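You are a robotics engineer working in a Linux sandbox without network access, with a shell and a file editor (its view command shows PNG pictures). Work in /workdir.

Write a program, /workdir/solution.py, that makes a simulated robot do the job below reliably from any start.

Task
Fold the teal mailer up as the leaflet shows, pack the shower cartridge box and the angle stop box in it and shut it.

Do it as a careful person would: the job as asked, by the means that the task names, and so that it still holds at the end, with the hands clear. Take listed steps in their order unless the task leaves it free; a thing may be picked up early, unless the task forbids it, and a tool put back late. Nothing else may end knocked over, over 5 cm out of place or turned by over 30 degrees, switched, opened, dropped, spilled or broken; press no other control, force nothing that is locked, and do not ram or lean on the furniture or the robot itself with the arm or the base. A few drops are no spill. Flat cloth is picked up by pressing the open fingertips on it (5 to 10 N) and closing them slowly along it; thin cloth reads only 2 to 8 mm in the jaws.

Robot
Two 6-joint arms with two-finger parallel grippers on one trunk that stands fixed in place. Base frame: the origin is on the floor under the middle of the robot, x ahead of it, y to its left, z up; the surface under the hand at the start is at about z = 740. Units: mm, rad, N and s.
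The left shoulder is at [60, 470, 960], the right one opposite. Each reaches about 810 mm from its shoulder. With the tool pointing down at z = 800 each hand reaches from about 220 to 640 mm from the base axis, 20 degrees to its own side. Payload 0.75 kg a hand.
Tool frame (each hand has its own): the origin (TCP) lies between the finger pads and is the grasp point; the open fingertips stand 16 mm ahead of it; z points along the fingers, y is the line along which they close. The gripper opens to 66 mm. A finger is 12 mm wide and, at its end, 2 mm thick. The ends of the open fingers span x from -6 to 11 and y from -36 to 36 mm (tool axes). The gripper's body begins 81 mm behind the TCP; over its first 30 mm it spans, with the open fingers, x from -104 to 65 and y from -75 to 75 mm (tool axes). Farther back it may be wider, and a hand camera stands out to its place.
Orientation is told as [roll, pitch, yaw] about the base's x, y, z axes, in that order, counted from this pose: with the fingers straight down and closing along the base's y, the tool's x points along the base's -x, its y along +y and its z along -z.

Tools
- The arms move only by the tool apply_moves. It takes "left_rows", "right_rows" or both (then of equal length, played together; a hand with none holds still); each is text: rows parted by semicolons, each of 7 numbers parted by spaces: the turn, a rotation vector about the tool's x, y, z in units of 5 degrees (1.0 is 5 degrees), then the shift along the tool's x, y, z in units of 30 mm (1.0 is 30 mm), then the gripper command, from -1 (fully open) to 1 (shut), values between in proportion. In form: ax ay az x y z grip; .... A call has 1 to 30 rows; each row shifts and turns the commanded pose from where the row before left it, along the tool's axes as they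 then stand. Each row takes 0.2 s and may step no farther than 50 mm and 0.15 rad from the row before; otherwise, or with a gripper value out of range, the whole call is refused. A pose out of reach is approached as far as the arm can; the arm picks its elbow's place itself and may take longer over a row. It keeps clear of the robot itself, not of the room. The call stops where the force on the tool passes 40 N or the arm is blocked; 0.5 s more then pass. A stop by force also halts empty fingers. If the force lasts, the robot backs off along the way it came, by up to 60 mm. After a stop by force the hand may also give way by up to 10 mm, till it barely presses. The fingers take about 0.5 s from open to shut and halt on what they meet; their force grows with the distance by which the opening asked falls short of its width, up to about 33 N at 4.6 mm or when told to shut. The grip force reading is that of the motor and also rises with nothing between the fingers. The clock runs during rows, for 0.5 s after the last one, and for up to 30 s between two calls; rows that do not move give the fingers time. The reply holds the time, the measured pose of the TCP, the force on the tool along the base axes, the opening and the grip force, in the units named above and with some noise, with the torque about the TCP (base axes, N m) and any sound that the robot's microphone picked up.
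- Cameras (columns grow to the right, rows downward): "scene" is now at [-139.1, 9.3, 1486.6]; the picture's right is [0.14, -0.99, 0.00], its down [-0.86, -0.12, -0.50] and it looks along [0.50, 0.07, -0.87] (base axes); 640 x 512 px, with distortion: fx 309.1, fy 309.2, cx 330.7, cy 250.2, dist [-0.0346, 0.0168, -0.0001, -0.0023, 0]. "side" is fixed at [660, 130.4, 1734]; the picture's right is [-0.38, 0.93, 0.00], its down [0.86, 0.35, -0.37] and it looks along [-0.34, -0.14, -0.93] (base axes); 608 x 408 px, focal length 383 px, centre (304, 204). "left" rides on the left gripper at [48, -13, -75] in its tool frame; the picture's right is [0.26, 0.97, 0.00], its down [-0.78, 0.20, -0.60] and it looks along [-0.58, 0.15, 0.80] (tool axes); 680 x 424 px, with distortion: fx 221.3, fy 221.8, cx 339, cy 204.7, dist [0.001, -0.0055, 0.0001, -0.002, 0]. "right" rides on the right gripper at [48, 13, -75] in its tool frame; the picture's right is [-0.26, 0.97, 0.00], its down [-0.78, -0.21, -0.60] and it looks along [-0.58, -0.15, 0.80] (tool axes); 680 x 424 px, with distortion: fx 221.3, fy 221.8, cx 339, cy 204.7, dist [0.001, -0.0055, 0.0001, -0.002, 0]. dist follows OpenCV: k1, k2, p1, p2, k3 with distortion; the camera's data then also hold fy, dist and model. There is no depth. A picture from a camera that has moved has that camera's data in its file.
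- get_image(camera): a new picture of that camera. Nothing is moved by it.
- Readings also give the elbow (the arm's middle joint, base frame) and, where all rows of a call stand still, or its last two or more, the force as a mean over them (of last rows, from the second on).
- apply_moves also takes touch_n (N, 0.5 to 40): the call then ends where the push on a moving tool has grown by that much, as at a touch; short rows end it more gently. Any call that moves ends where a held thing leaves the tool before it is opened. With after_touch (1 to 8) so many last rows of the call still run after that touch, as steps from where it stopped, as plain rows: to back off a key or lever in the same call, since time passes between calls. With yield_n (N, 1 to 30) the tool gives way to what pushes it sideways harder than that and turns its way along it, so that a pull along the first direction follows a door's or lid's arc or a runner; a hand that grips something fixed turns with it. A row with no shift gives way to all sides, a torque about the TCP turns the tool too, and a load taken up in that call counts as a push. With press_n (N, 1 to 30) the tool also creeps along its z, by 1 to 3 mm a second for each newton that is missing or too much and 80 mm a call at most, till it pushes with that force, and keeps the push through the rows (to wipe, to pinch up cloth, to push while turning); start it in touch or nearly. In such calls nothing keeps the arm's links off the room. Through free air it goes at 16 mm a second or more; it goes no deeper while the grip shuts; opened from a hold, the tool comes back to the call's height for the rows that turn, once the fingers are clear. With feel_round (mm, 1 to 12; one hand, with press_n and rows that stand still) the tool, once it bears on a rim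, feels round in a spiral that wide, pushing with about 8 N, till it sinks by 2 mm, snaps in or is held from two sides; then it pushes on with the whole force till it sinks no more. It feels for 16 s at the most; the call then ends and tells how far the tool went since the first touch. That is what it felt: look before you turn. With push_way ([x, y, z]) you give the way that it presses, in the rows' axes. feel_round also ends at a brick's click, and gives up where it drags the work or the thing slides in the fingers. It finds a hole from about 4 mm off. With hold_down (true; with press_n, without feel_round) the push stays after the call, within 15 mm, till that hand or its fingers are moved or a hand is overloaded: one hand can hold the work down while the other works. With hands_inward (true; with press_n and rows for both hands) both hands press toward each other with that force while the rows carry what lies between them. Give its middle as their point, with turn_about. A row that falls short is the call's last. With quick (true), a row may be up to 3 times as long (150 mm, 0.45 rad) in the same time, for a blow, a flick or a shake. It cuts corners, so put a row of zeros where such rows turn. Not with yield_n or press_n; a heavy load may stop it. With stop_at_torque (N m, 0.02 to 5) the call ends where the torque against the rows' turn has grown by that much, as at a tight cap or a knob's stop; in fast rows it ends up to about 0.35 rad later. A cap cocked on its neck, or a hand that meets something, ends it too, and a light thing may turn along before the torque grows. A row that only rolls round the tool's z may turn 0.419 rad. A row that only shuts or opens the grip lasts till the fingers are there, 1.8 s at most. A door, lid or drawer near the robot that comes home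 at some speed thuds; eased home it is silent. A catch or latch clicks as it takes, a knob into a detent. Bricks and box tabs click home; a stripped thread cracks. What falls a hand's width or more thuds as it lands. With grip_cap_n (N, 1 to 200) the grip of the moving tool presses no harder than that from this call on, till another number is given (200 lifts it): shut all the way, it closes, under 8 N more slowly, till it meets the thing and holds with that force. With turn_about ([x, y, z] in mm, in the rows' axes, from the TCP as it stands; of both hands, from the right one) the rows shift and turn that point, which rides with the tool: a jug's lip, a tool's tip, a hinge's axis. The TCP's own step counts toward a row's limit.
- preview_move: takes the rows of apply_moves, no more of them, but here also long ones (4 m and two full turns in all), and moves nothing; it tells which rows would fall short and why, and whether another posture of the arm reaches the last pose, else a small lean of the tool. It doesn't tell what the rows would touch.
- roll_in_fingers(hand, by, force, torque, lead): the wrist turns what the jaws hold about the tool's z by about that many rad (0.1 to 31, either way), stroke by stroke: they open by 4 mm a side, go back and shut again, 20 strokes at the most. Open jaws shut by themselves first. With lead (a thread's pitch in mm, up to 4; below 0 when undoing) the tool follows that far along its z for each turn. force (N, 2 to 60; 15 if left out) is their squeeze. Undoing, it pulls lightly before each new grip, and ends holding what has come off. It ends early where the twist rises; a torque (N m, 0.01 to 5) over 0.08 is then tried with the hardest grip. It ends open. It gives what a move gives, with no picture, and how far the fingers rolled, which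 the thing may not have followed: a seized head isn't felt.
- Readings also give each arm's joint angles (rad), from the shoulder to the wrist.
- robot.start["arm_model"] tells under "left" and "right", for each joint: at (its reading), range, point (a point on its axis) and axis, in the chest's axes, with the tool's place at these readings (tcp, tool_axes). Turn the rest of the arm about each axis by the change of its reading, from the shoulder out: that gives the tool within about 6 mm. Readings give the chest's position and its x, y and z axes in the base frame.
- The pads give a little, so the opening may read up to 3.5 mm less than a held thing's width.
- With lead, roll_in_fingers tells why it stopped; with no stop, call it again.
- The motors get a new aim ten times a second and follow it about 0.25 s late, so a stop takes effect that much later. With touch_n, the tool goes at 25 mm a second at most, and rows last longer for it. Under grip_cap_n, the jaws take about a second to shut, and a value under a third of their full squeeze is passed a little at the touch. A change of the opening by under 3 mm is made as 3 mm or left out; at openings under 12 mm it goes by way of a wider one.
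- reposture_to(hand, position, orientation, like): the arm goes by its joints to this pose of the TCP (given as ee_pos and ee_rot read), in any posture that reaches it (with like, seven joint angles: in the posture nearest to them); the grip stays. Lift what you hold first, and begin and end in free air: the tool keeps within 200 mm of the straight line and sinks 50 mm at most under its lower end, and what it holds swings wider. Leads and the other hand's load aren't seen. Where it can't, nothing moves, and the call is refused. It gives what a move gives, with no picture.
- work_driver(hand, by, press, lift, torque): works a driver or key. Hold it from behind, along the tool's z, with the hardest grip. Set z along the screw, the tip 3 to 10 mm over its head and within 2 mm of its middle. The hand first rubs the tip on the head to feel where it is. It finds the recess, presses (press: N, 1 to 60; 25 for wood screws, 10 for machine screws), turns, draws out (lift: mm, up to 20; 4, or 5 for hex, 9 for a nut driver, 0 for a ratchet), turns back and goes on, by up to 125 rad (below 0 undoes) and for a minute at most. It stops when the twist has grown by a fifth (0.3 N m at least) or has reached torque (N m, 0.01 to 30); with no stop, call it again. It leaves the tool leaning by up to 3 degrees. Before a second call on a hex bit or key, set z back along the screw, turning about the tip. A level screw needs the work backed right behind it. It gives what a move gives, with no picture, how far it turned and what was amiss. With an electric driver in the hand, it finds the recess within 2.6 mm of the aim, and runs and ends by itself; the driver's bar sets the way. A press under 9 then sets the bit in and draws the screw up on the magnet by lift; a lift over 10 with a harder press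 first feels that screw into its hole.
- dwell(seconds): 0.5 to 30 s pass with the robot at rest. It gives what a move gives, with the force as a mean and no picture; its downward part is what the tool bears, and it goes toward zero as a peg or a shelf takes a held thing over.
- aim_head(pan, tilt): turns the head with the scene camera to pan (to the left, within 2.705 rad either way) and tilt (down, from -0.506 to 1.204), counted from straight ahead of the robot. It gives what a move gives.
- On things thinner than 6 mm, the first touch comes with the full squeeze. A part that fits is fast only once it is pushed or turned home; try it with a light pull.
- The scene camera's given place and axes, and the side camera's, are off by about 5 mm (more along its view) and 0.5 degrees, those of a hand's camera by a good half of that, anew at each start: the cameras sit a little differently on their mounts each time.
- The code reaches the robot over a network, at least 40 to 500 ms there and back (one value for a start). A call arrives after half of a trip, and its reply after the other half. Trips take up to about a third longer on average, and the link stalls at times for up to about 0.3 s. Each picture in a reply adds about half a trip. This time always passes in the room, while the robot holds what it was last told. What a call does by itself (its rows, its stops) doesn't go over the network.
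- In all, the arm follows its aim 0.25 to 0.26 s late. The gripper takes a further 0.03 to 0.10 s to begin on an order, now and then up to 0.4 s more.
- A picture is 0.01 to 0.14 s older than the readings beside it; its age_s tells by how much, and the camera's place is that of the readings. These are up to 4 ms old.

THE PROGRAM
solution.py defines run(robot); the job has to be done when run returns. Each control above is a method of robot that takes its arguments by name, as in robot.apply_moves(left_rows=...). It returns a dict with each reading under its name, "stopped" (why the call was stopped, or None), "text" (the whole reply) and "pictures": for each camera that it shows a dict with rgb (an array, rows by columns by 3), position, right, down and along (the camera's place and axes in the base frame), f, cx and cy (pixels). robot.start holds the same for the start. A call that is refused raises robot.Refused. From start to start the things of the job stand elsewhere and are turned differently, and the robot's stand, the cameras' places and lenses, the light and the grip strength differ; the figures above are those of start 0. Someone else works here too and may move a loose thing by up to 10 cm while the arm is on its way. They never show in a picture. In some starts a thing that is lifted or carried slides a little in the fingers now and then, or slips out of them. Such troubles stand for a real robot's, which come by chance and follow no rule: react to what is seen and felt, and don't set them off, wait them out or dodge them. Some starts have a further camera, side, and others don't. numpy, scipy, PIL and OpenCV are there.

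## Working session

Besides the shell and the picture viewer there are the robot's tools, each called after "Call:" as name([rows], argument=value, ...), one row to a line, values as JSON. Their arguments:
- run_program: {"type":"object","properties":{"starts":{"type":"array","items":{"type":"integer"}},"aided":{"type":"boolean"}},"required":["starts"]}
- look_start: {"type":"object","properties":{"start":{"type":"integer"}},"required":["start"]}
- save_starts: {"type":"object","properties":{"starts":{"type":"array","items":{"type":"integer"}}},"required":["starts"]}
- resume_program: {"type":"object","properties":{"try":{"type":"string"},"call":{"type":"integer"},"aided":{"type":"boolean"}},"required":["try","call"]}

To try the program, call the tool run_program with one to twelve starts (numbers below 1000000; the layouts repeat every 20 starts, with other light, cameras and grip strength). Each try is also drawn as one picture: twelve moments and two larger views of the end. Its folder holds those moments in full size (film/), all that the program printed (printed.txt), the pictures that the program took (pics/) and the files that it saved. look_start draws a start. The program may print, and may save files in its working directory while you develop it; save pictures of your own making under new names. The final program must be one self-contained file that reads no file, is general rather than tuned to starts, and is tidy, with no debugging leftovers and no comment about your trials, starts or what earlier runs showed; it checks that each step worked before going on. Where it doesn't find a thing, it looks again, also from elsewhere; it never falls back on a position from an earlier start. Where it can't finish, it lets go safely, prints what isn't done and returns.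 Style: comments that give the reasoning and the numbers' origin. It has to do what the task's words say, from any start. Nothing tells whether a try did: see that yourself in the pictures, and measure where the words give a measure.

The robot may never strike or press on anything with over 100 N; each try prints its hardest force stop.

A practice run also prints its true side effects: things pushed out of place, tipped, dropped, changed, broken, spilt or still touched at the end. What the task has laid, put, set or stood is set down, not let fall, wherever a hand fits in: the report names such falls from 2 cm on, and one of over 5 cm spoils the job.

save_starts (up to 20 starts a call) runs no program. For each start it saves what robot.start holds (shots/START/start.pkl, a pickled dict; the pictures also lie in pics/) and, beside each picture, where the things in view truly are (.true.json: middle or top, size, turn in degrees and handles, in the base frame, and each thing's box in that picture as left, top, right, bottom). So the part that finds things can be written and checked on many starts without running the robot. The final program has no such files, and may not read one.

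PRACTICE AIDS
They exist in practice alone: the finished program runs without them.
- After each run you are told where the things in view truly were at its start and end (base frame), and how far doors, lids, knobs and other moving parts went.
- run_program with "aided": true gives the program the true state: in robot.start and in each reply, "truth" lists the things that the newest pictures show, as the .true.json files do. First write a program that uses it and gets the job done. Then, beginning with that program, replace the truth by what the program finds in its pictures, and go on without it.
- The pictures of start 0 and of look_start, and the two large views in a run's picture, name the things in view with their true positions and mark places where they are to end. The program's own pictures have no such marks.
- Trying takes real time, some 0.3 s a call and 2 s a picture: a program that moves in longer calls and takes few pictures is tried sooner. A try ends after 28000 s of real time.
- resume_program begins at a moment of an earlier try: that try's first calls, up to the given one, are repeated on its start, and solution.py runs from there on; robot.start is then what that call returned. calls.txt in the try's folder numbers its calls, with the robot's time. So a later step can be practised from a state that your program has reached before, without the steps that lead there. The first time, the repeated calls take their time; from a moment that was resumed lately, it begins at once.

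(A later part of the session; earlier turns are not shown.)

```bash
cd /workdir && cat dev/a_math.py dev/b_model.py dev/c_arm.py
```

```text
import cv2
import numpy as np
from scipy.spatial.transform import Rotation

EX, EY, EZ = np.eye(3)
TABLE = 740.0


class Trouble(Exception):
    """A step did not work out."""


class OutOfReach(Trouble):
    """The arm cannot take a pose, or not smoothly."""


def vec(*a):
    return np.array(a, float)


def unit(v):
    return np.asarray(v, float) / np.linalg.norm(v)


def sind(a):
    return np.sin(np.radians(a))


def cosd(a):
    return np.cos(np.radians(a))


def wrap(a, period=360):
    return (a + period / 2) % period - period / 2


def expm(v):
    return cv2.Rodrigues(np.array(v, float))[0]


def logm(R):
    return Rotation.from_matrix(R).as_rotvec()


def rot(axis, degrees):
    return expm(unit(axis) * np.radians(degrees))


def heading(degrees):
    return vec(cosd(degrees), sind(degrees), 0)


def frame(z, y):
    """Tool axes with the fingers along z, closing as nearly along y as can be."""
    z = unit(z)
    y = unit(y - z * (y @ z))
    return np.c_[np.cross(y, z), y, z]


def slant(way, dip, up):
    """Fingers along the level direction `way`, dipped by `dip` degrees, one above the other.

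    up = 1 puts the tool's +y on top, -1 its -y.
    """
    return frame(way * cosd(dip) - EZ * sind(dip), up * (way * sind(dip) + EZ * cosd(dip)))


# ------------------------------------------------------------------ the mailer's shape
# Its own axes: x along the long side, y from the front wall toward the lid, z up, the
# origin under the middle of the floor. The outline is that of the flat blank, in mm.
CARD = 3.0


def both_halves(half):
    return half + [(-x, y) for x, y in half[::-1]]


def strip(x0, x1, y):
    return [(x0, -y), (x1, -y), (x1, y), (x0, y)]


EAR = [(90, 53.2), (132, 54), (136.2, 58.5), (136.2, 84.5), (113, 98.5), (90, 100.5)]
WING = [(82, 105.5), (97, 112), (109.5, 124.7), (122.8, 148), (122.8, 181.2), (82, 195.8)]
# name: the panel it hangs on, a point of its crease, the way out from there, its outline
PANELS = {
    'floor': (None, (0, 0), (1, 0), strip(-93.3, 93.3, 51.5)),
    'front': ('floor', (0, -51.5), (0, -1), both_halves([(11, -102), (90, -102), (90, -51.5)])),
    'back': ('floor', (0, 51.5), (0, 1), both_halves([(90, 51.5), (90, 102.6)])),
    'lid': ('back', (0, 102.6), (0, 1), both_halves([(82, 102.6), (82, 202.1)])),
    'tuck': ('lid', (0, 202.1), (0, 1),
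             both_halves([(76.5, 202.1), (76.5, 224), (74.7, 234), (67, 244), (55, 247)])),
}
END = {1: ' right', -1: ' left'}
for _side, _end in END.items():
    for _name, _parent, _x, _outline in (
            ('front ear', 'front', 90, [(x, -y) for x, y in EAR]),
            ('back ear', 'back', 90, EAR),
            ('wing', 'lid', 82, WING),
            ('outer', 'floor', 93.3, strip(93.3, 144.3, 52.7)),
            ('rim', 'outer' + _end, 144.3, strip(144.3, 151.1, 48.5)),
            ('inner', 'rim' + _end, 151.1, [(151.1, -48.5), (199.8, -45.8), (199.8, 45.8), (151.1, 48.5)])):
        PANELS[_name + _end] = (_parent, (_side * _x, 0), (_side, 0), [(_side * x, y) for x, y in _outline])
INDEX = {name: i for i, name in enumerate(PANELS)}
CORNERS = [np.array([(x, y, z) for x, y in panel[3] for z in (0, CARD)]) for panel in PANELS.values()]
# CARRIED[i, j]: panel i moves when crease j turns
CARRIED = np.eye(len(PANELS), dtype=bool)
for _name, _panel in PANELS.items():
    if _panel[0]:
        CARRIED[INDEX[_name]] |= CARRIED[INDEX[_panel[0]]]


def outline_samples(spacing=4.0):
    """Panel, place and direction of points along both faces' outlines."""
    found = []
    for i, (_, _, _, outline) in enumerate(PANELS.values()):
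        outline = np.array(outline, float)
        for a, b in zip(outline, np.roll(outline, -1, 0)):
            n = max(1, int(np.linalg.norm(b - a) / spacing))
            found += [(i, *(a + (b - a) * (k + 0.5) / n), z, *unit(b - a), 0) for k in range(n) for z in (0, CARD)]
    found = np.array(found)
    # The thumb notch takes 22 mm out of the front wall's edge.
    found = found[(np.abs(found[:, 1]) > 12) | (found[:, 2] > -100)]
    return found[:, 0].astype(int), found[:, 1:4], found[:, 4:]


SAMPLES = outline_samples()


def place_panels(x, y, angles):
    """Rotation, shift, crease axis and crease point of each panel; angles[0] is the yaw."""
    R, t, axes = [rot(EZ, angles[0])], [vec(x, y, TABLE)], [EZ]
    points = [t[0]]
    for (parent, crease, out, _), angle in zip(list(PANELS.values())[1:], angles[1:]):
        j, crease, axis = INDEX[parent], vec(*crease, CARD / 2), vec(out[1], -out[0], 0)
        turn = rot(axis, angle)
        axes.append(R[j] @ axis)
        points.append(t[j] + R[j] @ crease)
        t.append(t[j] + R[j] @ (crease - turn @ crease))
        R.append(R[j] @ turn)
    return np.array(R), np.array(t), np.array(axes), np.array(points)


# ------------------------------------------------------------------ the arms
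JOINTS = [0, 1, 3, 4, 5, 6]  # the third of the seven readings belongs to no joint
# Measured on the arms: how stiff each joint's motor is (N mm/rad), and by how much (rad)
# friction keeps it short of its aim.
STIFFNESS = vec(80, 230, 220, 50, 90, 15) * 1000
STICKING = vec(0.004, 0.0115, 0.0085, 0.004, 0.0035, 0.006)
OPEN = 66.0
TIP = vec(3, 0, 16)  # middle of the shut fingertips, in tool axes
# The finger on the +y side with the jaws shut: a pyramid from the tip to the knuckle, then a post.
FINGER = np.array([(-3, 0, 16), (9, 0, 16), (-3, 2.5, 16), (9, 2.5, 16), (-21, 7, -58), (29, 6, -52),
                   (29, 20, -52), (24, 27, -60), (-21, 26, -60), (-21, 8, -81), (19, 8, -81),
                   (19, 30, -81), (-21, 30, -81)], float)


def block(xs, ys, zs):
    return np.array([(x, y, z) for x in xs for y in ys for z in zs], float)


# The gripper's body is a cross of the fingers' rail and the camera bracket, then comes the wrist.
BODY = [block((-22, 22), (-75, 75), (-120, -81)), block((-104, 65), (-25, 25), (-140, -65)),
        block((-35, 35), (-35, 35), (-230, -110))]


class Kinematics:
    def __init__(self, start, hand):
        model, chest = start['arm_model'][hand], np.array(start['chest position'], float)
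        self.at = np.array(model['at'])[JOINTS]
        self.low, self.high = np.array(model['range'])[JOINTS].T
        self.points = np.array(model['point'], float)[JOINTS] + chest
        self.axes = np.array([unit(model['axis'][j]) for j in JOINTS])
        self.tcp = np.array(model['tcp']) + chest
        self.tool = Rotation.from_matrix(np.array(model['tool_axes']).T).as_matrix()

    def forward(self, q):
        """The TCP, the tool's axes, and each joint's axis and a point on it."""
        R, t, axes, points = np.eye(3), np.zeros(3), [], []
        for axis, point, turn in zip(self.axes, self.points, q - self.at):
            axes.append(R @ axis)
            points.append(R @ point + t)
            Q = expm(axis * turn)
            t, R = t + R @ (point - Q @ point), R @ Q
        return R @ self.tcp + t, R @ self.tool, np.array(axes), np.array(points)

    def inverse(self, p, R, q):
        """Joint angles near q for a pose, and what is left (mm; turns count at the hand's length)."""
        q = np.array(q, float)
        for _ in range(60):
            now, Q, axes, points = self.forward(q)
            error = np.r_[p - now, logm(R @ Q.T) * 200]
            if np.abs(error).max() < 0.01:
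                break
            J = np.r_[np.cross(axes, now - points).T, axes.T * 200]
            step = np.linalg.solve(J.T @ J + np.eye(6) * min(100, error @ error * 0.01 + 1e-3), J.T @ error)
            q += step * min(1, 0.3 / np.abs(step).max())
        return q, np.abs(error).max()

    def posture(self, p, R):
        """The one posture used for a pose: elbow up, wrist bent downward."""
        q = self.inverse(p, R, self.at)[0]
        if q[4] < 0:
            q[3:] = q[3] + np.pi, -q[4], q[5] + np.pi
        return wrap(q, 2 * np.pi)

    def allows(self, q):
        return bool(((q > self.low + 0.06) & (q < self.high - 0.06)).all())


class Arm:
    """One arm, steered by the true pose (p, R) of a working point `tip` on the tool.

    The motors get that pose's joint angles, less the encoders' offsets that the cameras
    have shown, plus what friction will swallow, plus what it takes to press with `force`.
    """

    def __init__(self, bot, hand):
        self.bot, self.hand = bot, hand
        self.side = -1 if hand == 'left' else 1  # the arm reaches in along side * y
        self.kin = Kinematics(bot.reading, hand)
        self.offsets = np.zeros(6)
        self.tip, self.opening = TIP, OPEN
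        # Per joint: a steady lag and the friction's band, learnt from moves through the air.
        self.lag = np.c_[np.zeros(6), STICKING]
        self.lag_cov = np.tile(np.diag([0.003 ** 2, 0.002 ** 2]), (6, 1, 1))
        self.restart()

    def read_pose(self):
        r = self.bot.reading
        turn = Rotation.from_euler('xyz', r[self.hand + '_ee_rot']).as_matrix()
        return np.array(r[self.hand + '_ee_pos'], float), turn @ np.diag([-1.0, 1, -1])

    def read_joints(self, pose=None):
        near = np.array(self.bot.reading[self.hand + '_joint angles'])[JOINTS]
        return self.kin.inverse(*(pose or self.read_pose()), near)[0]

    def true_pose(self):
        return self.kin.forward(self.read_joints() + self.offsets)[:2]

    def where(self):
        p, R = self.true_pose()
        return p + R @ self.tip

    def gap(self):
        return self.bot.reading[self.hand + '_opening']

    def felt(self):
        return np.array(self.bot.reading[self.hand + '_ft_force'], float)

    def from_here(self):
        """Plan on from where the hand has got to, not from where it was sent."""
        self.q, self.p, self.R = self.read_joints(), self.where(), self.true_pose()[1]

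    def restart(self):
        """After a stop the robot takes the measured pose as its command."""
        self.from_here()
        self.sent, self.aim = self.read_pose(), self.q.copy()
        self.force, self.lean, self.give = np.zeros(3), np.zeros(6), np.zeros(6)

    def work_with(self, tip):
        self.p, self.tip = self.p + self.R @ (tip - self.tip), tip

    def command(self, p, R):
        """The rows, mostly one, that take the command to this pose within a row's limits."""
        p0, R0 = self.sent
        self.sent = p, R
        turn, grip = logm(R0.T @ R), np.clip(1 - 2 * self.opening / OPEN, -1, 1)
        n = int(max(np.linalg.norm(p - p0) / 49, np.linalg.norm(turn) / 0.147)) + 1
        rows = [np.r_[np.degrees(turn) / 5 / n, (p - p0) @ R0 @ expm(turn * i / n) / 30 / n, grip] for i in range(n)]
        return [' '.join('%.5f' % v for v in row) for row in rows]

    def solve(self, p, R, near):
        q, left = self.kin.inverse(p - R @ self.tip, R, near + self.offsets)
        if left > 0.5 or not self.kin.allows(q - self.offsets):
            raise OutOfReach(f'the {self.hand} hand cannot reach {np.round(p)}')
        return q - self.offsets

    def rows(self, way):
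        """Rows through the waypoints: dicts that may hold p, R, opening, force, step (mm a row), n (rows)."""
        before, rows = dict(self.__dict__), []
        try:
            for point in way:
                p0, R0, f0 = self.p, self.R, self.force
                p1, R1, f1 = point.get('p', p0), point.get('R', R0), point.get('force', f0)
                self.opening = point.get('opening', self.opening)
                turn = logm(R0.T @ R1)
                # A row may carry the TCP 50 mm and 0.15 rad; the rest is room for the corrections.
                n = int(np.ceil(max(point.get('n', 1), np.linalg.norm(p1 - p0) / point.get('step', 25),
                                    np.linalg.norm(p1 - p0 - (R1 - R0) @ self.tip) / 34,
                                    np.linalg.norm(turn) / 0.1) - 1e-6))
                for t in np.arange(1, n + 1) / n:
                    rows += self.step_to(p0 + (p1 - p0) * t, R0 @ expm(turn * t), f0 + (f1 - f0) * t)
                self.p, self.R, self.force = p1, R1, f1
        except OutOfReach:
            self.__dict__.update(before)
            raise
        return rows

    def step_to(self, p, R, force):
        q = self.solve(p, R, self.q)
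        if np.abs(q - self.q).max() > 0.35:
            raise OutOfReach(f'the {self.hand} wrist would whip round at {np.round(p)}')
        _, _, axes, points = self.kin.forward(q + self.offsets)
        give = np.cross(axes, p - points) @ force / STIFFNESS
        # Friction acts against the way a joint last went; it flips within a milliradian.
        self.lean = np.clip(self.lean + (q - self.q + 0.3 * (give - self.give)) / 0.001, -1, 1)
        self.lag_cov = self.lag_cov + np.diag([np.abs(q - self.q).max() * 0.006 ** 2, 0])
        self.q, self.give = q, give
        self.aim = q + self.lag[:, 0] + self.lean * self.lag[:, 1] + give
        return self.command(*self.kin.forward(self.aim)[:2])

    def learn(self, q_before):
        """Kalman step for each joint that has just slid to rest in free air."""
        q = self.read_joints()
        for j in range(6):
            if abs(q[j] - q_before[j]) > 0.003 and abs(self.lean[j]) == 1:
                h, P = vec(1, self.lean[j]), self.lag_cov[j]
                gain = P @ h / (h @ P @ h + 0.002 ** 2)
                self.lag[j] += gain * (self.aim[j] - q[j] - h @ self.lag[j])
                P -= np.outer(gain, h @ P)

    def follow(self, way, **options):
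        return self.bot.play({self: way}, **options)

    def go(self, **point):
        return self.follow([point])

    def fly(self, way, within=None):
        """Follow the way through free air; with `within`, nudge until that near its end."""
        self.bot.fly({self: way}, within)

    def swing_way(self, p, R, **point):
        """Waypoints that turn all joints evenly, which no wrist singularity can upset."""
        q0, q1 = self.q, self.solve(p, R, self.kin.posture(p - R @ self.tip, R) - self.offsets)
        n = int(np.abs(q1 - q0).max() / 0.055) + 1
        poses = [self.kin.forward(q0 + (q1 - q0) * i / n + self.offsets)[:2] for i in range(1, n + 1)]
        return [dict(point, p=tcp + Q @ self.tip, R=Q, step=40) for tcp, Q in poses]

    def fingers(self):
        """Corner points of both fingers in the base frame."""
        p, R = self.true_pose()
        return [p + ((FINGER + EY * self.gap() / 2) * vec(1, s, 1)) @ R.T for s in (1, -1)]

    def links(self):
        """Rough convex bodies of the gripper's body, the forearm and the upper arm."""
        p, R, _, points = self.kin.forward(self.read_joints() + self.offsets)
        cube = block(*[(-32, 32)] * 3)
        return [p + part @ R.T for part in BODY] + [np.r_[points[i] + cube, points[j] + cube] for i, j in ((1, 2), (2, 4))]
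```

```bash
cd /workdir && cat dev/d_sight.py dev/e_bot.py dev/z_debug.py mk.sh dry.py; cat dev/x16.py
```

```text
# ------------------------------------------------------------------ seeing
def look_up(image, uv):
    return cv2.remap(image, uv[..., 0].astype(np.float32), uv[..., 1].astype(np.float32), cv2.INTER_LINEAR)


def camera_pose(picture):
    axes = np.array([picture['right'], picture['down'], picture['along']], float).T
    return np.array(picture['position'], float), Rotation.from_matrix(axes).as_matrix()


class View:
    """A picture freed of lens distortion, with its camera's pose."""

    def __init__(self, camera, picture):
        self.camera = camera
        self.given = self.p, self.R = camera_pose(picture)
        self.f, self.c = vec(picture['f'], picture.get('fy', picture['f'])), vec(picture['cx'], picture['cy'])
        K = np.array([[self.f[0], 0, self.c[0]], [0, self.f[1], self.c[1]], [0, 0, 1]])
        dist = np.array(picture.get('dist', np.zeros(5)), float)
        self.rgb = cv2.undistort(np.ascontiguousarray(picture['rgb'], np.uint8), K, dist)
        self.shape = self.rgb.shape[:2]
        inside = cv2.undistort(np.full(self.shape, 255, np.uint8), K, dist)
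        self.usable = (cv2.erode(inside, np.ones((3, 3), np.uint8), borderValue=0) > 250).astype(np.float32)
        self.soft = cv2.GaussianBlur(self.rgb.astype(np.float32), (0, 0), 0.7)
        red, green = self.soft[..., 0], self.soft[..., 1]
        # About +0.3 on the card, -0.2 on wood and 0 on the robot, in light and in shade.
        self.teal = (green - red) / (green + red + 12)

    def local(self, P):
        return (P - self.p) @ self.R

    def pixel(self, P):
        Q = self.local(P)
        return Q[..., :2] / np.maximum(Q[..., 2:], 5) * self.f + self.c

    def at_height(self, uv, z):
        rays = np.c_[(np.reshape(uv, (-1, 2)) - self.c) / self.f, np.ones(np.size(uv) // 2)] @ self.R.T
        return self.p + rays * (z - self.p[2]) / rays[:, 2:]

    def cover(self, bodies):
        """Mask of the pixels that these convex bodies cover."""
        mask, near = np.zeros(self.shape, np.uint8), 8
        for corners in bodies:
            Q = self.local(corners)
            behind, ahead = Q[Q[:, 2] < near, None], Q[None, Q[:, 2] >= near]
            if ahead.size:
                cut = behind + (ahead - behind) * (near - behind[..., 2:]) / (ahead - behind)[..., 2:]
                Q = np.r_[ahead[0], cut.reshape(-1, 3)]
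                outline = cv2.convexHull(((Q[:, :2] / Q[:, 2:] * self.f + self.c) * 16).astype(np.int32))
                cv2.fillConvexPoly(mask, outline, 1, cv2.LINE_8, 4)
        return mask

    def ignore(self, bodies, margin):
        self.usable[cv2.dilate(self.cover(bodies), np.ones((2 * margin + 1,) * 2, np.uint8)) > 0] = 0

    def silhouette(self, R, t):
        """Samples on the posed mailer's silhouette: panel, place, pixel and outward normal."""
        panel, P, along = SAMPLES
        P, along = np.einsum('nij,nj->ni', R[panel], P) + t[panel], np.einsum('nij,nj->ni', R[panel], along)
        uv = self.pixel(P)
        d = self.pixel(P + along * 0.1) - uv
        normal = np.c_[d[:, 1], -d[:, 0]] / (np.linalg.norm(d, axis=1, keepdims=True) + 1e-9)
        mask = self.cover([c @ Q.T + p for c, Q, p in zip(CORNERS, R, t)]).astype(np.float32)
        drop = look_up(mask, uv[:, None] + normal[:, None] * vec(-4, -2, 2, 4)[:, None]) @ vec(1, 1, -1, -1)
        keep = (np.abs(drop) > 1.7) & (self.local(P)[:, 2] > 15) & (look_up(self.usable, uv[:, None])[:, 0] > 0.99)
        return panel[keep], P[keep], uv[keep], (normal * np.sign(drop)[:, None])[keep]

    def edge_offsets(self, uv, normal, reach):
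        """How far along each normal the nearest end of the teal lies (nan if none within reach)."""
        if not len(uv):
            return np.zeros(0)
        steps = np.arange(-reach - 4, reach + 5.0)
        line = uv[:, None] + normal[:, None] * steps[:, None]
        teal, usable = look_up(self.teal, line), look_up(self.usable, line) > 0.99
        i = np.arange(4, len(steps) - 5)
        inner, outer = np.minimum(teal[:, i - 2], teal[:, i - 3]), np.maximum(teal[:, i + 3], teal[:, i + 4])
        half = (inner + outer) / 2
        edge = ((inner > 0.06) & (outer < 0) & (inner - outer > 0.14) & (teal[:, i] >= half)
                & (teal[:, i + 1] < half) & usable[:, i - 3] & usable[:, i + 4])
        offset = np.where(edge, steps[i] + (teal[:, i] - half) / np.maximum(teal[:, i] - teal[:, i + 1], 1e-3), 1e9)
        offset = offset[np.arange(len(uv)), np.abs(offset).argmin(1)]
        return np.where(offset < 1e8, offset, np.nan)


class Sight:
    """A Kalman filter over all that the pictures tell.

    Its state (mm, degrees): per arm six encoder offsets and the hand camera's error on its
    mount; the head camera's error; the mailer's x, y, yaw and its sixteen crease angles.
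    """
    FIRST = {'left': 0, 'right': 12, 'scene': 24}
    XY, ANGLES = 30, 32

    def __init__(self, bot):
        self.bot = bot
        # The maker's figures: tips 2 to 6 degrees off, mostly at the wrist; the head camera
        # 5 mm and 0.5 degrees off, a hand camera a good half of that.
        arm = [1, 0.6, 0.6, 3, 2, 2] + [3] * 3 + [0.3] * 3
        self.x = np.zeros(self.ANGLES + len(PANELS))
        self.P = np.diag(np.r_[arm, arm, [6] * 3, [0.5] * 3, [0.01] * (2 + len(PANELS))] ** 2)
        self.mounts = {}
        for arm in bot.arms:
            (p, R), (cp, cR) = arm.read_pose(), camera_pose(bot.reading['pictures'][arm.hand])
            self.mounts[arm.hand] = R.T @ (cp - p), R.T @ cR

    # --- the mailer as now believed
    def centre(self):
        return vec(*self.x[self.XY:self.ANGLES], TABLE)

    def yaw(self):
        return self.x[self.ANGLES]

    def axes(self):
        return rot(EZ, self.yaw()).T

    def point(self, x, y, z):
        return self.centre() + vec(x, y, z) @ self.axes()

    def angle(self, panel):
        return self.x[self.ANGLES + INDEX[panel]]

    def panels(self, x=None):
        x = self.x if x is None else x
        return place_panels(x[self.XY], x[self.XY + 1], x[self.ANGLES:])

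    def posed(self, panel, point, angles):
        """Where a point of the blank would be at these crease angles, and its panel's rotation."""
        x = self.x.copy()
        for name, angle in angles.items():
            x[self.ANGLES + INDEX[name]] = angle
        R, t = (part[INDEX[panel]] for part in self.panels(x)[:2])
        return R @ point + t, R

    def reset(self, i, value, spread):
        self.P[i, :] = self.P[:, i] = 0
        self.x[i], self.P[i, i] = value, spread ** 2

    def expect(self, panel, angle, spread):
        self.reset(self.ANGLES + INDEX[panel], angle, spread)

    def expect_place(self, p, yaw, mm, degrees):
        self.reset(self.XY, p[0], mm)
        self.reset(self.XY + 1, p[1], mm)
        self.expect('floor', yaw, degrees)

    def loosen(self, mm, degrees):
        i = np.arange(self.XY, self.ANGLES + 1)
        self.P[i, i] += vec(mm, mm, degrees) ** 2

    # --- pictures
    def view(self, camera):
        view = View(camera, self.bot.picture(camera))
        if camera != 'scene':
            shift, turn = self.mounts[camera]
            tool = view.R @ turn.T
            view.joints = self.bot.arm(camera).read_joints((view.p - tool @ shift, tool))
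        self.aim(view, self.x)
        for arm in self.bot.arms:
            view.ignore(*((arm.fingers(), 8) if arm.hand == camera else (arm.fingers() + arm.links(), 3)))
        return view

    def aim(self, view, x):
        """Pose the view's camera for state x; returns how its shift and turn (rad) follow x."""
        i, B = self.FIRST[view.camera], np.zeros((6, len(x)))
        if view.camera == 'scene':
            tool, (p, R) = np.eye(3), view.given
        else:
            tcp, tool, axes, points = self.bot.arm(view.camera).kin.forward(view.joints + np.radians(x[i:i + 6]))
            shift, turn = self.mounts[view.camera]
            p, R = tcp + tool @ shift, tool @ turn
            B[:, i:i + 6] = np.radians(np.r_[np.cross(axes, p - points).T, axes.T])
            i += 6
        view.p, view.R = p + tool @ x[i:i + 3], expm(tool @ np.radians(x[i + 3:i + 6])) @ R
        B[:3, i:i + 3], B[3:, i + 3:i + 6] = tool, np.radians(tool)
        return B

    def match(self, view, x, reach):
        """Offsets (px) from the model's silhouette to the teal's edge, and how they follow x."""
        B = self.aim(view, x)
        R, t, axes, points = self.panels(x)
        panel, P, uv, normal = view.silhouette(R, t)
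        offset = view.edge_offsets(uv, normal, reach)
        C, n = view.local(P), normal * view.f
        pull = np.c_[n, -(n * C[:, :2]).sum(1) / C[:, 2]] / C[:, 2:] @ view.R.T
        J = -np.c_[pull, np.cross(P - view.p, pull)] @ B
        J[:, self.XY:self.ANGLES] = pull[:, :2]
        J[:, self.ANGLES:] = np.radians(np.einsum('nj,nkj->nk', pull, np.cross(axes, P[:, None] - points))) * CARRIED[panel]
        return offset, J, uv, panel

    def fit(self, views, x, reaches):
        """Robust Gauss-Newton from x, with a shrinking search; returns state, information, fitting share."""
        prior = information = np.linalg.inv(self.P)
        for reach in reaches:
            found = [self.match(view, x, reach) for view in views]
            offset, J = np.concatenate([f[0] for f in found]), np.concatenate([f[1] for f in found])
            offset, J = offset[np.isfinite(offset)], J[np.isfinite(offset)]
            step, scale = np.zeros(len(x)), max(reach / 4, 1)
            for _ in range(4):
                # Neighbouring samples err alike, so four of them count as one.
                weight = 1 / (1 + ((offset - J @ step) / scale) ** 2) ** 2 / scale ** 2 / 4
                information = J.T @ (J * weight[:, None]) + prior
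                step = np.linalg.solve(information, J.T @ (weight * offset) + prior @ (self.x - x))
            x = x + step
        offset = np.concatenate([self.match(view, x, 3)[0] for view in views])
        hits = int((np.abs(offset) < 1.5).sum())
        return x, information, hits, hits / max(len(offset), 1)

    def update(self, views, tries=1, share=0.5):
        """Take the views in, if the model comes to fit that share of their silhouettes."""
        spread = np.linalg.cholesky(self.P)
        best, random = None, np.random.default_rng(0)
        for i in range(tries):
            start = self.x + (spread @ random.normal(size=len(self.x)) if i else 0)
            x, information, hits, fitting = self.fit(views, start, (30, 20, 12, 8, 5, 4, 3, 3))
            score = hits * fitting - (x - self.x) @ np.linalg.solve(self.P, x - self.x)
            if best is None or score > best[0]:
                best = score, x, information, hits, fitting
            if fitting > 0.85:
                break
        _, x, information, hits, fitting = best
        self.bot.debug_fit(views, x, hits, fitting)
        good = fitting >= share and hits >= 40
        if good:
            self.x, self.P = x, np.linalg.inv(information)
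            self.P = (self.P + self.P.T) / 2
            for arm in self.bot.arms:
                i = self.FIRST[arm.hand]
                arm.offsets = np.radians(x[i:i + 6])
        for view in views:
            self.aim(view, self.x)
        return good

    def look(self, *cameras, **options):
        return self.update([self.view(camera) for camera in cameras], **options)

    def find_blank(self):
        """Search the head camera's picture, seen from above, for the flat blank at any yaw."""
        view, cell = self.view('scene'), 4.0
        xs, ys = np.arange(-40, 900, cell), np.arange(-600, 600, cell)
        grid = np.stack(np.broadcast_arrays(xs[:, None], ys[None], TABLE + CARD), -1)
        teal = np.clip(look_up(view.teal, view.pixel(grid)), -0.15, 0.15)
        best, half = (-np.inf,), 66  # the blank reaches 257 mm from its origin
        for yaw in range(0, 360, 4):
            shape = np.zeros((2 * half + 1,) * 2, np.uint8)
            for corners in CORNERS:
                cells = (corners @ rot(EZ, yaw).T)[:, 1::-1] / cell + half
                cv2.fillConvexPoly(shape, cv2.convexHull((cells * 16).astype(np.int32)), 1, cv2.LINE_8, 4)
            # Teal inside counts for it, teal in a band around it against it.
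            template = 2.0 * shape - cv2.dilate(shape, np.ones((9, 9), np.uint8))
            _, score, _, (j, i) = cv2.minMaxLoc(cv2.matchTemplate(teal, template.astype(np.float32), cv2.TM_CCORR))
            best = max(best, (score, xs[i + half], ys[j + half], yaw))
        self.expect_place(best[1:3], best[3], 15, 4)
        return self.update([view], share=0.4)


# ------------------------------------------------------------------ the robot as a whole
class Bot:
    def __init__(self, robot):
        self.robot, self.reading = robot, robot.start
        self.arms = self.left, self.right = Arm(self, 'left'), Arm(self, 'right')
        self.sight = Sight(self)

    def arm(self, hand):
        return self.left if hand == 'left' else self.right

    def call(self, control, **arguments):
        reply = getattr(self.robot, control)(**arguments)
        if 'left_ee_pos' in reply:
            self.reading = reply
        return reply

    def picture(self, camera):
        return self.call('get_image', camera=camera)['pictures'][camera]

    def play(self, ways, **options):
        """Take each arm along its way, together. False if the robot stopped short."""
        before = {arm: dict(arm.__dict__) for arm in ways}
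        try:
            rows = {arm: arm.rows(way) for arm, way in ways.items()}
        except OutOfReach:
            for arm in ways:
                arm.__dict__.update(before[arm])
            raise
        count = max(map(len, rows.values()))
        for arm in rows:
            rows[arm] += arm.command(*arm.sent) * (count - len(rows[arm]))
        for i in range(0, count, 30):
            reply = self.call('apply_moves', **{arm.hand + '_rows': ';'.join(rows[arm][i:i + 30]) for arm in rows}, **options)
            if reply['stopped'] or 'short' in reply['text']:
                for arm in rows:
                    arm.restart()
                return False
        return True

    def fly(self, ways, within=None):
        for _ in range(4):
            before = {arm: arm.read_joints() for arm in ways}
            if not self.play({arm: [dict(way[0], force=np.zeros(3))] + way[1:] for arm, way in ways.items()}):
                raise Trouble('a hand met something on its way')
            for arm in ways:
                arm.learn(before[arm])
            ways = {arm: [{}] for arm in ways if within and np.linalg.norm(arm.where() - arm.p) > within}
            if not ways:
                break
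            for arm in ways:
                arm.q = arm.read_joints()


# ================= development only
import pickle, base64
np.set_printoptions(precision=1, suppress=True, linewidth=200)
TN={'front wall':'front','back wall':'back','lid':'lid','tuck flap':'tuck'}
for _e in ('left','right'):
    TN.update({f'{_e} front ear':f'front ear {_e}',f'{_e} back ear':f'back ear {_e}',f'{_e} lid wing':f'wing {_e}',f'{_e} outer wall':f'outer {_e}',f'{_e} wall top':f'rim {_e}',f'{_e} inner wall':f'inner {_e}'})
def short(n): return ''.join(w[0] for w in n.split()) if ' ' in n else n
class DevBot(Job):
    def __init__(s,robot):
        s.n=0;s.T={};s.last={};s.S={};s.mark=None
        if 'SNAP' in globals():
            d=pickle.loads(base64.b64decode(SNAP));s.robot=robot
            s.__dict__.update(d['bot']);s.arms=s.left,s.right=Arm.__new__(Arm),Arm.__new__(Arm);s.sight=Sight.__new__(Sight)
            for o,v in zip((*s.arms,s.sight),d['parts']): o.__dict__.update(v);o.bot=s
            for a in s.arms: k=Kinematics.__new__(Kinematics);k.__dict__.update(a.kin);a.kin=k
        else: super().__init__(robot)
        s.upd(robot.start)
    def snap(s):
        bot={k:v for k,v in s.__dict__.items() if k not in('robot','arms','left','right','sight')}
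        bot['reading']={k:v for k,v in s.reading.items() if k not in('pictures','truth','arm_model')}
        parts=[{k:(v.__dict__ if k=='kin' else v) for k,v in o.__dict__.items() if k!='bot'} for o in (*s.arms,s.sight)]
        with open('state.pkl','ab') as f: pickle.dump(dict(n=s.n,bot=bot,parts=parts),f)
    def upd(s,r):
        for t in r.get('truth') or []: s.T[t['name']]=dict(t,n=s.n)
    def call(s,control,**k):
        s.n+=1;r=super().call(control,**k);s.upd(r)
        if r.get('stopped') or 'short' in r.get('text','') or s.extra(r): print('!!',s.n,control,r.get('stopped') or '',s.extra(r)[:300])
        return r
    def picture(s,camera):
        s.snap();pic=super().picture(camera)
        if 'DRY' not in globals():
            with open('v%03d_%s.pkl'%(s.n,camera),'wb') as f: pickle.dump(dict(pic,rgb=cv2.imencode('.png',np.ascontiguousarray(pic['rgb']))[1]),f)
        return pic
    def play(s,ways,**k):
        if 'DRY' in globals(): s.robot.bot=s
        return super().play(ways,**k)
    def extra(s,r):
        std=('time_s','left_','right_','chest','head pan','right joints','left joints','stopped in','stops so far')
        return ' | '.join(l for l in r.get('text','').split('\n') if l.strip() and not l.startswith(std)) if 'left_ee_pos' in r else ''
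    def tang(s,name): return s.truth().get(name,0)
    def truth(s): return {TN[k[12:]]:t['now'] for k,t in s.T.items() if k[12:] in TN}
    def tr(s,full=False):
        cur={short(k):round(v) for k,v in s.truth().items()};m=s.T.get('teal mailer');o=[]
        if m: cur['M']=(*m['centre'],m['yaw'],m['tilt'])
        for k,v in cur.items():
            if (full and v!=0) or s.last.get(k,0)!=v: o.append(f'{k}={v:.0f}' if k!='M' else 'M=(%.0f %.0f %.0f y%.0f t%.0f)'%v)
        s.last=cur;return ' '.join(o)
    def say(s,tag,*arms):
        Q=s.sight.axes();o=f'#{s.n} {tag}'
        for a in arms:
            p=a.where();o+=f" {a.hand[0]}{Q@(p-s.sight.centre())} e{Q@(p-a.p)} F{np.round(Q@a.felt()).astype(int)}"+(' w%.1f'%a.gap() if 1<a.gap()<64 else '')
        print(o,s.tr());s.snap()
    def debug_fit(s,views,x,hits,share):
        m=s.T.get('teal mailer');t=s.truth();o=''
        if m: o='d(%.1f %.1f %.1f)'%(x[30]-m['centre'][0],x[31]-m['centre'][1],wrap(x[32]-m['yaw']))
        o+=''.join(f' {short(k)}={x[32+INDEX[k]]:.0f}/{v:.0f}' for k,v in t.items() if abs(x[32+INDEX[k]]-v)>2.5)
        if s.S.get('verbose',1) or share<.6: print(f"   see#{s.n} {''.join(v.camera[0] for v in views)} {hits} {share:.2f} {o}")
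        for v in views:
            off,J,uv,_=s.sight.match(v,x,3);im=v.rgb.copy();im[v.usable<.5]//=2
            for p,e in zip(uv,off): cv2.circle(im,tuple(np.round(p).astype(int)),0 if v.camera=='scene' else 1,(255,255,0) if abs(e)<1.5 else (255,0,0),-1)
            cv2.imwrite('o%03d_%s.jpg'%(s.n,v.camera),im[::-1,::-1,::-1] if v.camera!='scene' else im[...,::-1])
    def adopt(s,spread=.5):
        for k,v in s.truth().items(): s.sight.expect(k,v,spread)
        m=s.T['teal mailer'];s.sight.expect_place(m['centre'],m['yaw'],spread,spread)
    def sync(s,tol=14,**want):
        want={k.replace('_',' '):v for k,v in want.items()}
        if 'DRY' in globals():
            for k,v in want.items(): s.sight.expect(k,v,1)
            return
        s.snap();s.call('get_image',camera='scene');s.adopt();s.say('sync')
        if s.T['teal mailer']['tilt']>4 or any(abs(s.tang(k)-v)>tol for k,v in want.items()): raise Trouble('off %s'%want)
def run(robot):
    b=DevBot(robot)
    try: main(b)
    except Trouble as e: print('TROUBLE',e)
    finally: b.snap();print('END',b.n,b.tr(True))
#!/bin/bash
# mk.sh dev/x.py [run call]   (x.py defines main(b))
cd /workdir; cat dev/[a-z]_*.py $1 > solution.py
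if [ -n "$2" ]; then python3 - "$2" "$3" <<'PY' >> solution.py
import sys,pickle,base64
sys.path.insert(0,'/workdir')
from tools import snaps
print('SNAP=%r'%base64.b64encode(pickle.dumps(snaps(sys.argv[1])[int(sys.argv[2])])))
PY
fi
python3 -m py_compile solution.py
"""dry.py START [-v]: runs solution.py on an ideal robot; reports reach and clearances"""
import sys,os,io,contextlib,traceback,base64
sys.path.insert(0,'/workdir')
from tools import *
os.makedirs('/tmp/dry',exist_ok=True);os.chdir('/workdir')
sn=int(sys.argv[1]);st=start(sn);st['truth']=list(truth(sn).values())
G={'DRY':True};exec(compile(open('solution.py').read(),'solution.py','exec'),G);os.chdir('/tmp/dry')
if os.path.exists('state.pkl'): os.remove('state.pkl')
from scipy.spatial.transform import Rotation as Rot
R0=np.diag([-1.,1,-1])
def hull(w):
    o=[]
    for s in(-1,1):
        for z,r in((12,3),(2,5),(-12,8),(-28,11),(-46,14),(-66,16)): o.append((3,s*(w/2+r),z,r))
    for y in(-57,-28,0,28,57): o.append((0,y,-98,20))
    o+=[(-45,0,-112,22),(-80,0,-112,26),(35,0,-88,14),(48,0,-80,18),(0,0,-130,32),(0,0,-165,30),(0,0,-200,34)]
    return np.array(o,float)
def paneldist(c,R,t,poly):
    q=(c-t)@R;P=np.array(poly,np.float32)
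    d=np.array([-cv2.pointPolygonTest(P,(float(a),float(b)),True) for a,b in q[:,:2]]).clip(0)
    return np.hypot(d,(np.abs(q[:,2]-1.5)-1.5).clip(0))
def update(self,views,**k): return True
def find(self):
    m=self.bot.T['teal mailer'];self.expect_place(m['centre'],m['yaw'],1,1);return True
G['Sight'].update=update;G['Sight'].find_blank=find;G['Sight'].view=lambda s,c:s.bot.picture(c)
class Mock:
    class Refused(Exception): pass
    def __init__(s):
        s.start=st;s.r={k:v for k,v in st.items() if k not in('pictures','truth')};s.a={};s.n=0;d=None
        if 'SNAP' in G:
            d=pickle.loads(base64.b64decode(G['SNAP']));s.r=dict(d['bot']['reading']);s.start=s.r;s.n=d['n']
        for i,h in enumerate(('left','right')):
            s.a[h]=dict(p=np.array(s.r[h+'_ee_pos']),R=Rot.from_euler('xyz',s.r[h+'_ee_rot']).as_matrix()@R0,w=s.r[h+'_opening'],k=G['Kinematics'](st,h),q=np.array(s.r[h+'_joint angles'])[G['JOINTS']])
            if d: s.a[h].update(p=d['parts'][i]['sent'][0],R=d['parts'][i]['sent'][1])
            s.a[h]['qm']=s.a[h]['q'].copy()
    def apply_moves(s,**k):
        s.n+=1
        rows={h:[list(map(float,r.split())) for r in k[h+'_rows'].split(';')] for h in s.a if h+'_rows' in k}
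        n=len(next(iter(rows.values())));worst={};PR,Pt,_,_=s.bot.sight.panels()
        flying=any(f.name=='fly' for f in traceback.extract_stack()) and not s.bot.S.get('held')
        def note(k,v): worst[k]=min(worst.get(k,1e9),v)
        for i in range(n):
            C={}
            for h,a in s.a.items():
                arm=s.bot.arm(h)
                if h in rows:
                    r=np.array(rows[h][i])
                    if np.linalg.norm(r[:3])*np.radians(5)>.15 or np.linalg.norm(r[3:6])*30>50: print('REFUSED',s.n,r,file=sys.stderr)
                    a['p']=a['p']+a['R']@r[3:6]*30;a['R']=a['R']@G['expm'](np.radians(r[:3]*5));a['w']=max(33*(1-r[6]),s.bot.S.get('w',0))
                    q,e=a['k'].inverse(a['p'],a['R'],a['q'])
                    a['q']=q;q=q-arm.lag[:,0];a['qm']=np.clip(a['qm'],q-arm.lag[:,1],q+arm.lag[:,1])
                    if i==n-1 and arm.force.any(): a['qm']=arm.q.copy()
                a['m']=a['k'].forward(a['qm'])[:2]
                p,R,_,pt=a['k'].forward(a['qm']+arm.offsets);H=hull(a['w'])
                low=min((p+R@[0,y*a['w']/2,16])[2] for y in(-1,1));p=p+[0,0,max(0,740-low)]
                c=p+H[:,:3]@R.T
                link=np.array([pt[2]+(pt[4]-pt[2])*t for t in np.linspace(0,.9,7)])
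                C[h]=(np.r_[c,link],np.r_[H[:,3],[35]*7])
                if h in rows:
                    c,r=C[h];big=r>15
                    note(h+' table',(c[big,2]-r[big]-740).min()+6)
                    note(h+' deck',(np.hypot(np.maximum(c[:,0]-172,0),np.maximum(c[:,2]-835,0))-r).min())
                    note(h+' leaflet',(600+np.maximum(c[:,2]-740,0)*.3-c[:,0]-r).min())
                    note(h+' wrist',abs(np.degrees(a['q'][4])))
                    for nm,Q,t in zip(G['PANELS'],PR,Pt): note(h+' '+nm,(paneldist(c[big],Q,t,G['PANELS'][nm][3])-r[big]).min()+6)
                    if flying:
                        for nm,Q,t in zip(G['PANELS'],PR,Pt): note(h+' finger in flight '+nm,(paneldist(c[~big],Q,t,G['PANELS'][nm][3])-r[~big]).min()+13)
            note('hands',(np.linalg.norm(C['left'][0][:,None]-C['right'][0],axis=2)-C['left'][1][:,None]-C['right'][1]).min())
        bad={k:int(v) for k,v in worst.items() if v<12}
        if bad: print('   ** CLOSE',s.n,[f.name+':%d'%f.lineno for f in traceback.extract_stack() if f.filename=='solution.py' and f.name not in('run','call','play','fly','follow','go')][-2:],bad,file=sys.stderr)
        s.r=dict(s.r,text='',stopped=None)
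        for h,a in s.a.items():
            q=np.zeros(7);q[G['JOINTS']]=a['qm']
            s.r.update({h+'_ee_pos':a['m'][0],h+'_ee_rot':Rot.from_matrix(a['m'][1]@R0).as_euler('xyz'),h+'_opening':a['w'],h+'_joint angles':q})
        return s.r
    def dwell(s,**k): s.n+=1;return s.r
    def aim_head(s,**k): s.n+=1;return s.r
    def get_image(s,camera): s.n+=1;return dict(pictures={camera:st['pictures'].get(camera)})
out=io.StringIO()
try:
    with contextlib.redirect_stdout(out if '-v' not in sys.argv else sys.stdout): G['run'](Mock())
    print('dry ok',[l for l in out.getvalue().split('\n') if l.startswith(('TROUBLE','END'))])
except Exception: print(out.getvalue()[-400:]);print(traceback.format_exc()[-900:])
def main(b):
    S=b.sight;L,R=b.arms
    b.S['verbose']=0
    for top,hold in ((112,28),(150,0),(150,20)):
        b.adopt();b.push_front(R,L,top,hold)
        b.call('dwell',seconds=5);b.call('get_image',camera='scene');print(b.tr())
        if b.T['teal mailer']['tilt']>3: break
```

```bash
cd /workdir; cat /tmp/lib0.py; cat sheet.py
```

```text
import sys;sys.path.insert(0,'/workdir')
from tools import *
for f in ('a_math','b_model','c_arm'): exec(open(f'/workdir/dev/{f}.py').read())
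st=start(5);K={h:Kinematics(st,h) for h in('left','right')}
def ok(h,p,R,tip=TIP,why=False):
    k=K[h];q=k.posture(p-R@tip,R);q,e=k.inverse(p-R@tip,R,q)
    return (np.round(q,2),round(e,1)) if why else (e<.5 and k.allows(q))
#!/usr/bin/env python3
"""sheet.py out cols scale files...   (hand pictures are turned upright)"""
import sys
from PIL import Image,ImageDraw
cols=int(sys.argv[1]);sc=float(sys.argv[2]);fs=sys.argv[3:]
ims=[]
for f in fs:
    crop=None
    if '@' in f: f,c=f.split('@');crop=tuple(map(int,c.split(',')))
    im=Image.open(f).convert('RGB')
    if f.endswith(('_left.png','_right.png')): im=im.rotate(180)
    if crop: im=im.crop(crop)
    im=im.resize((int(im.width*sc),int(im.height*sc)),Image.BICUBIC)
    ImageDraw.Draw(im).text((3,3),f.split('/')[-1],fill=(255,255,0));ims.append(im)
w=max(i.width for i in ims);h=max(i.height for i in ims)
W=Image.new('RGB',(w*cols,h*((len(ims)+cols-1)//cols)))
for k,i in enumerate(ims): W.paste(i,(w*(k%cols),h*(k//cols)))
W.save('/workdir/pics/s.png')
```

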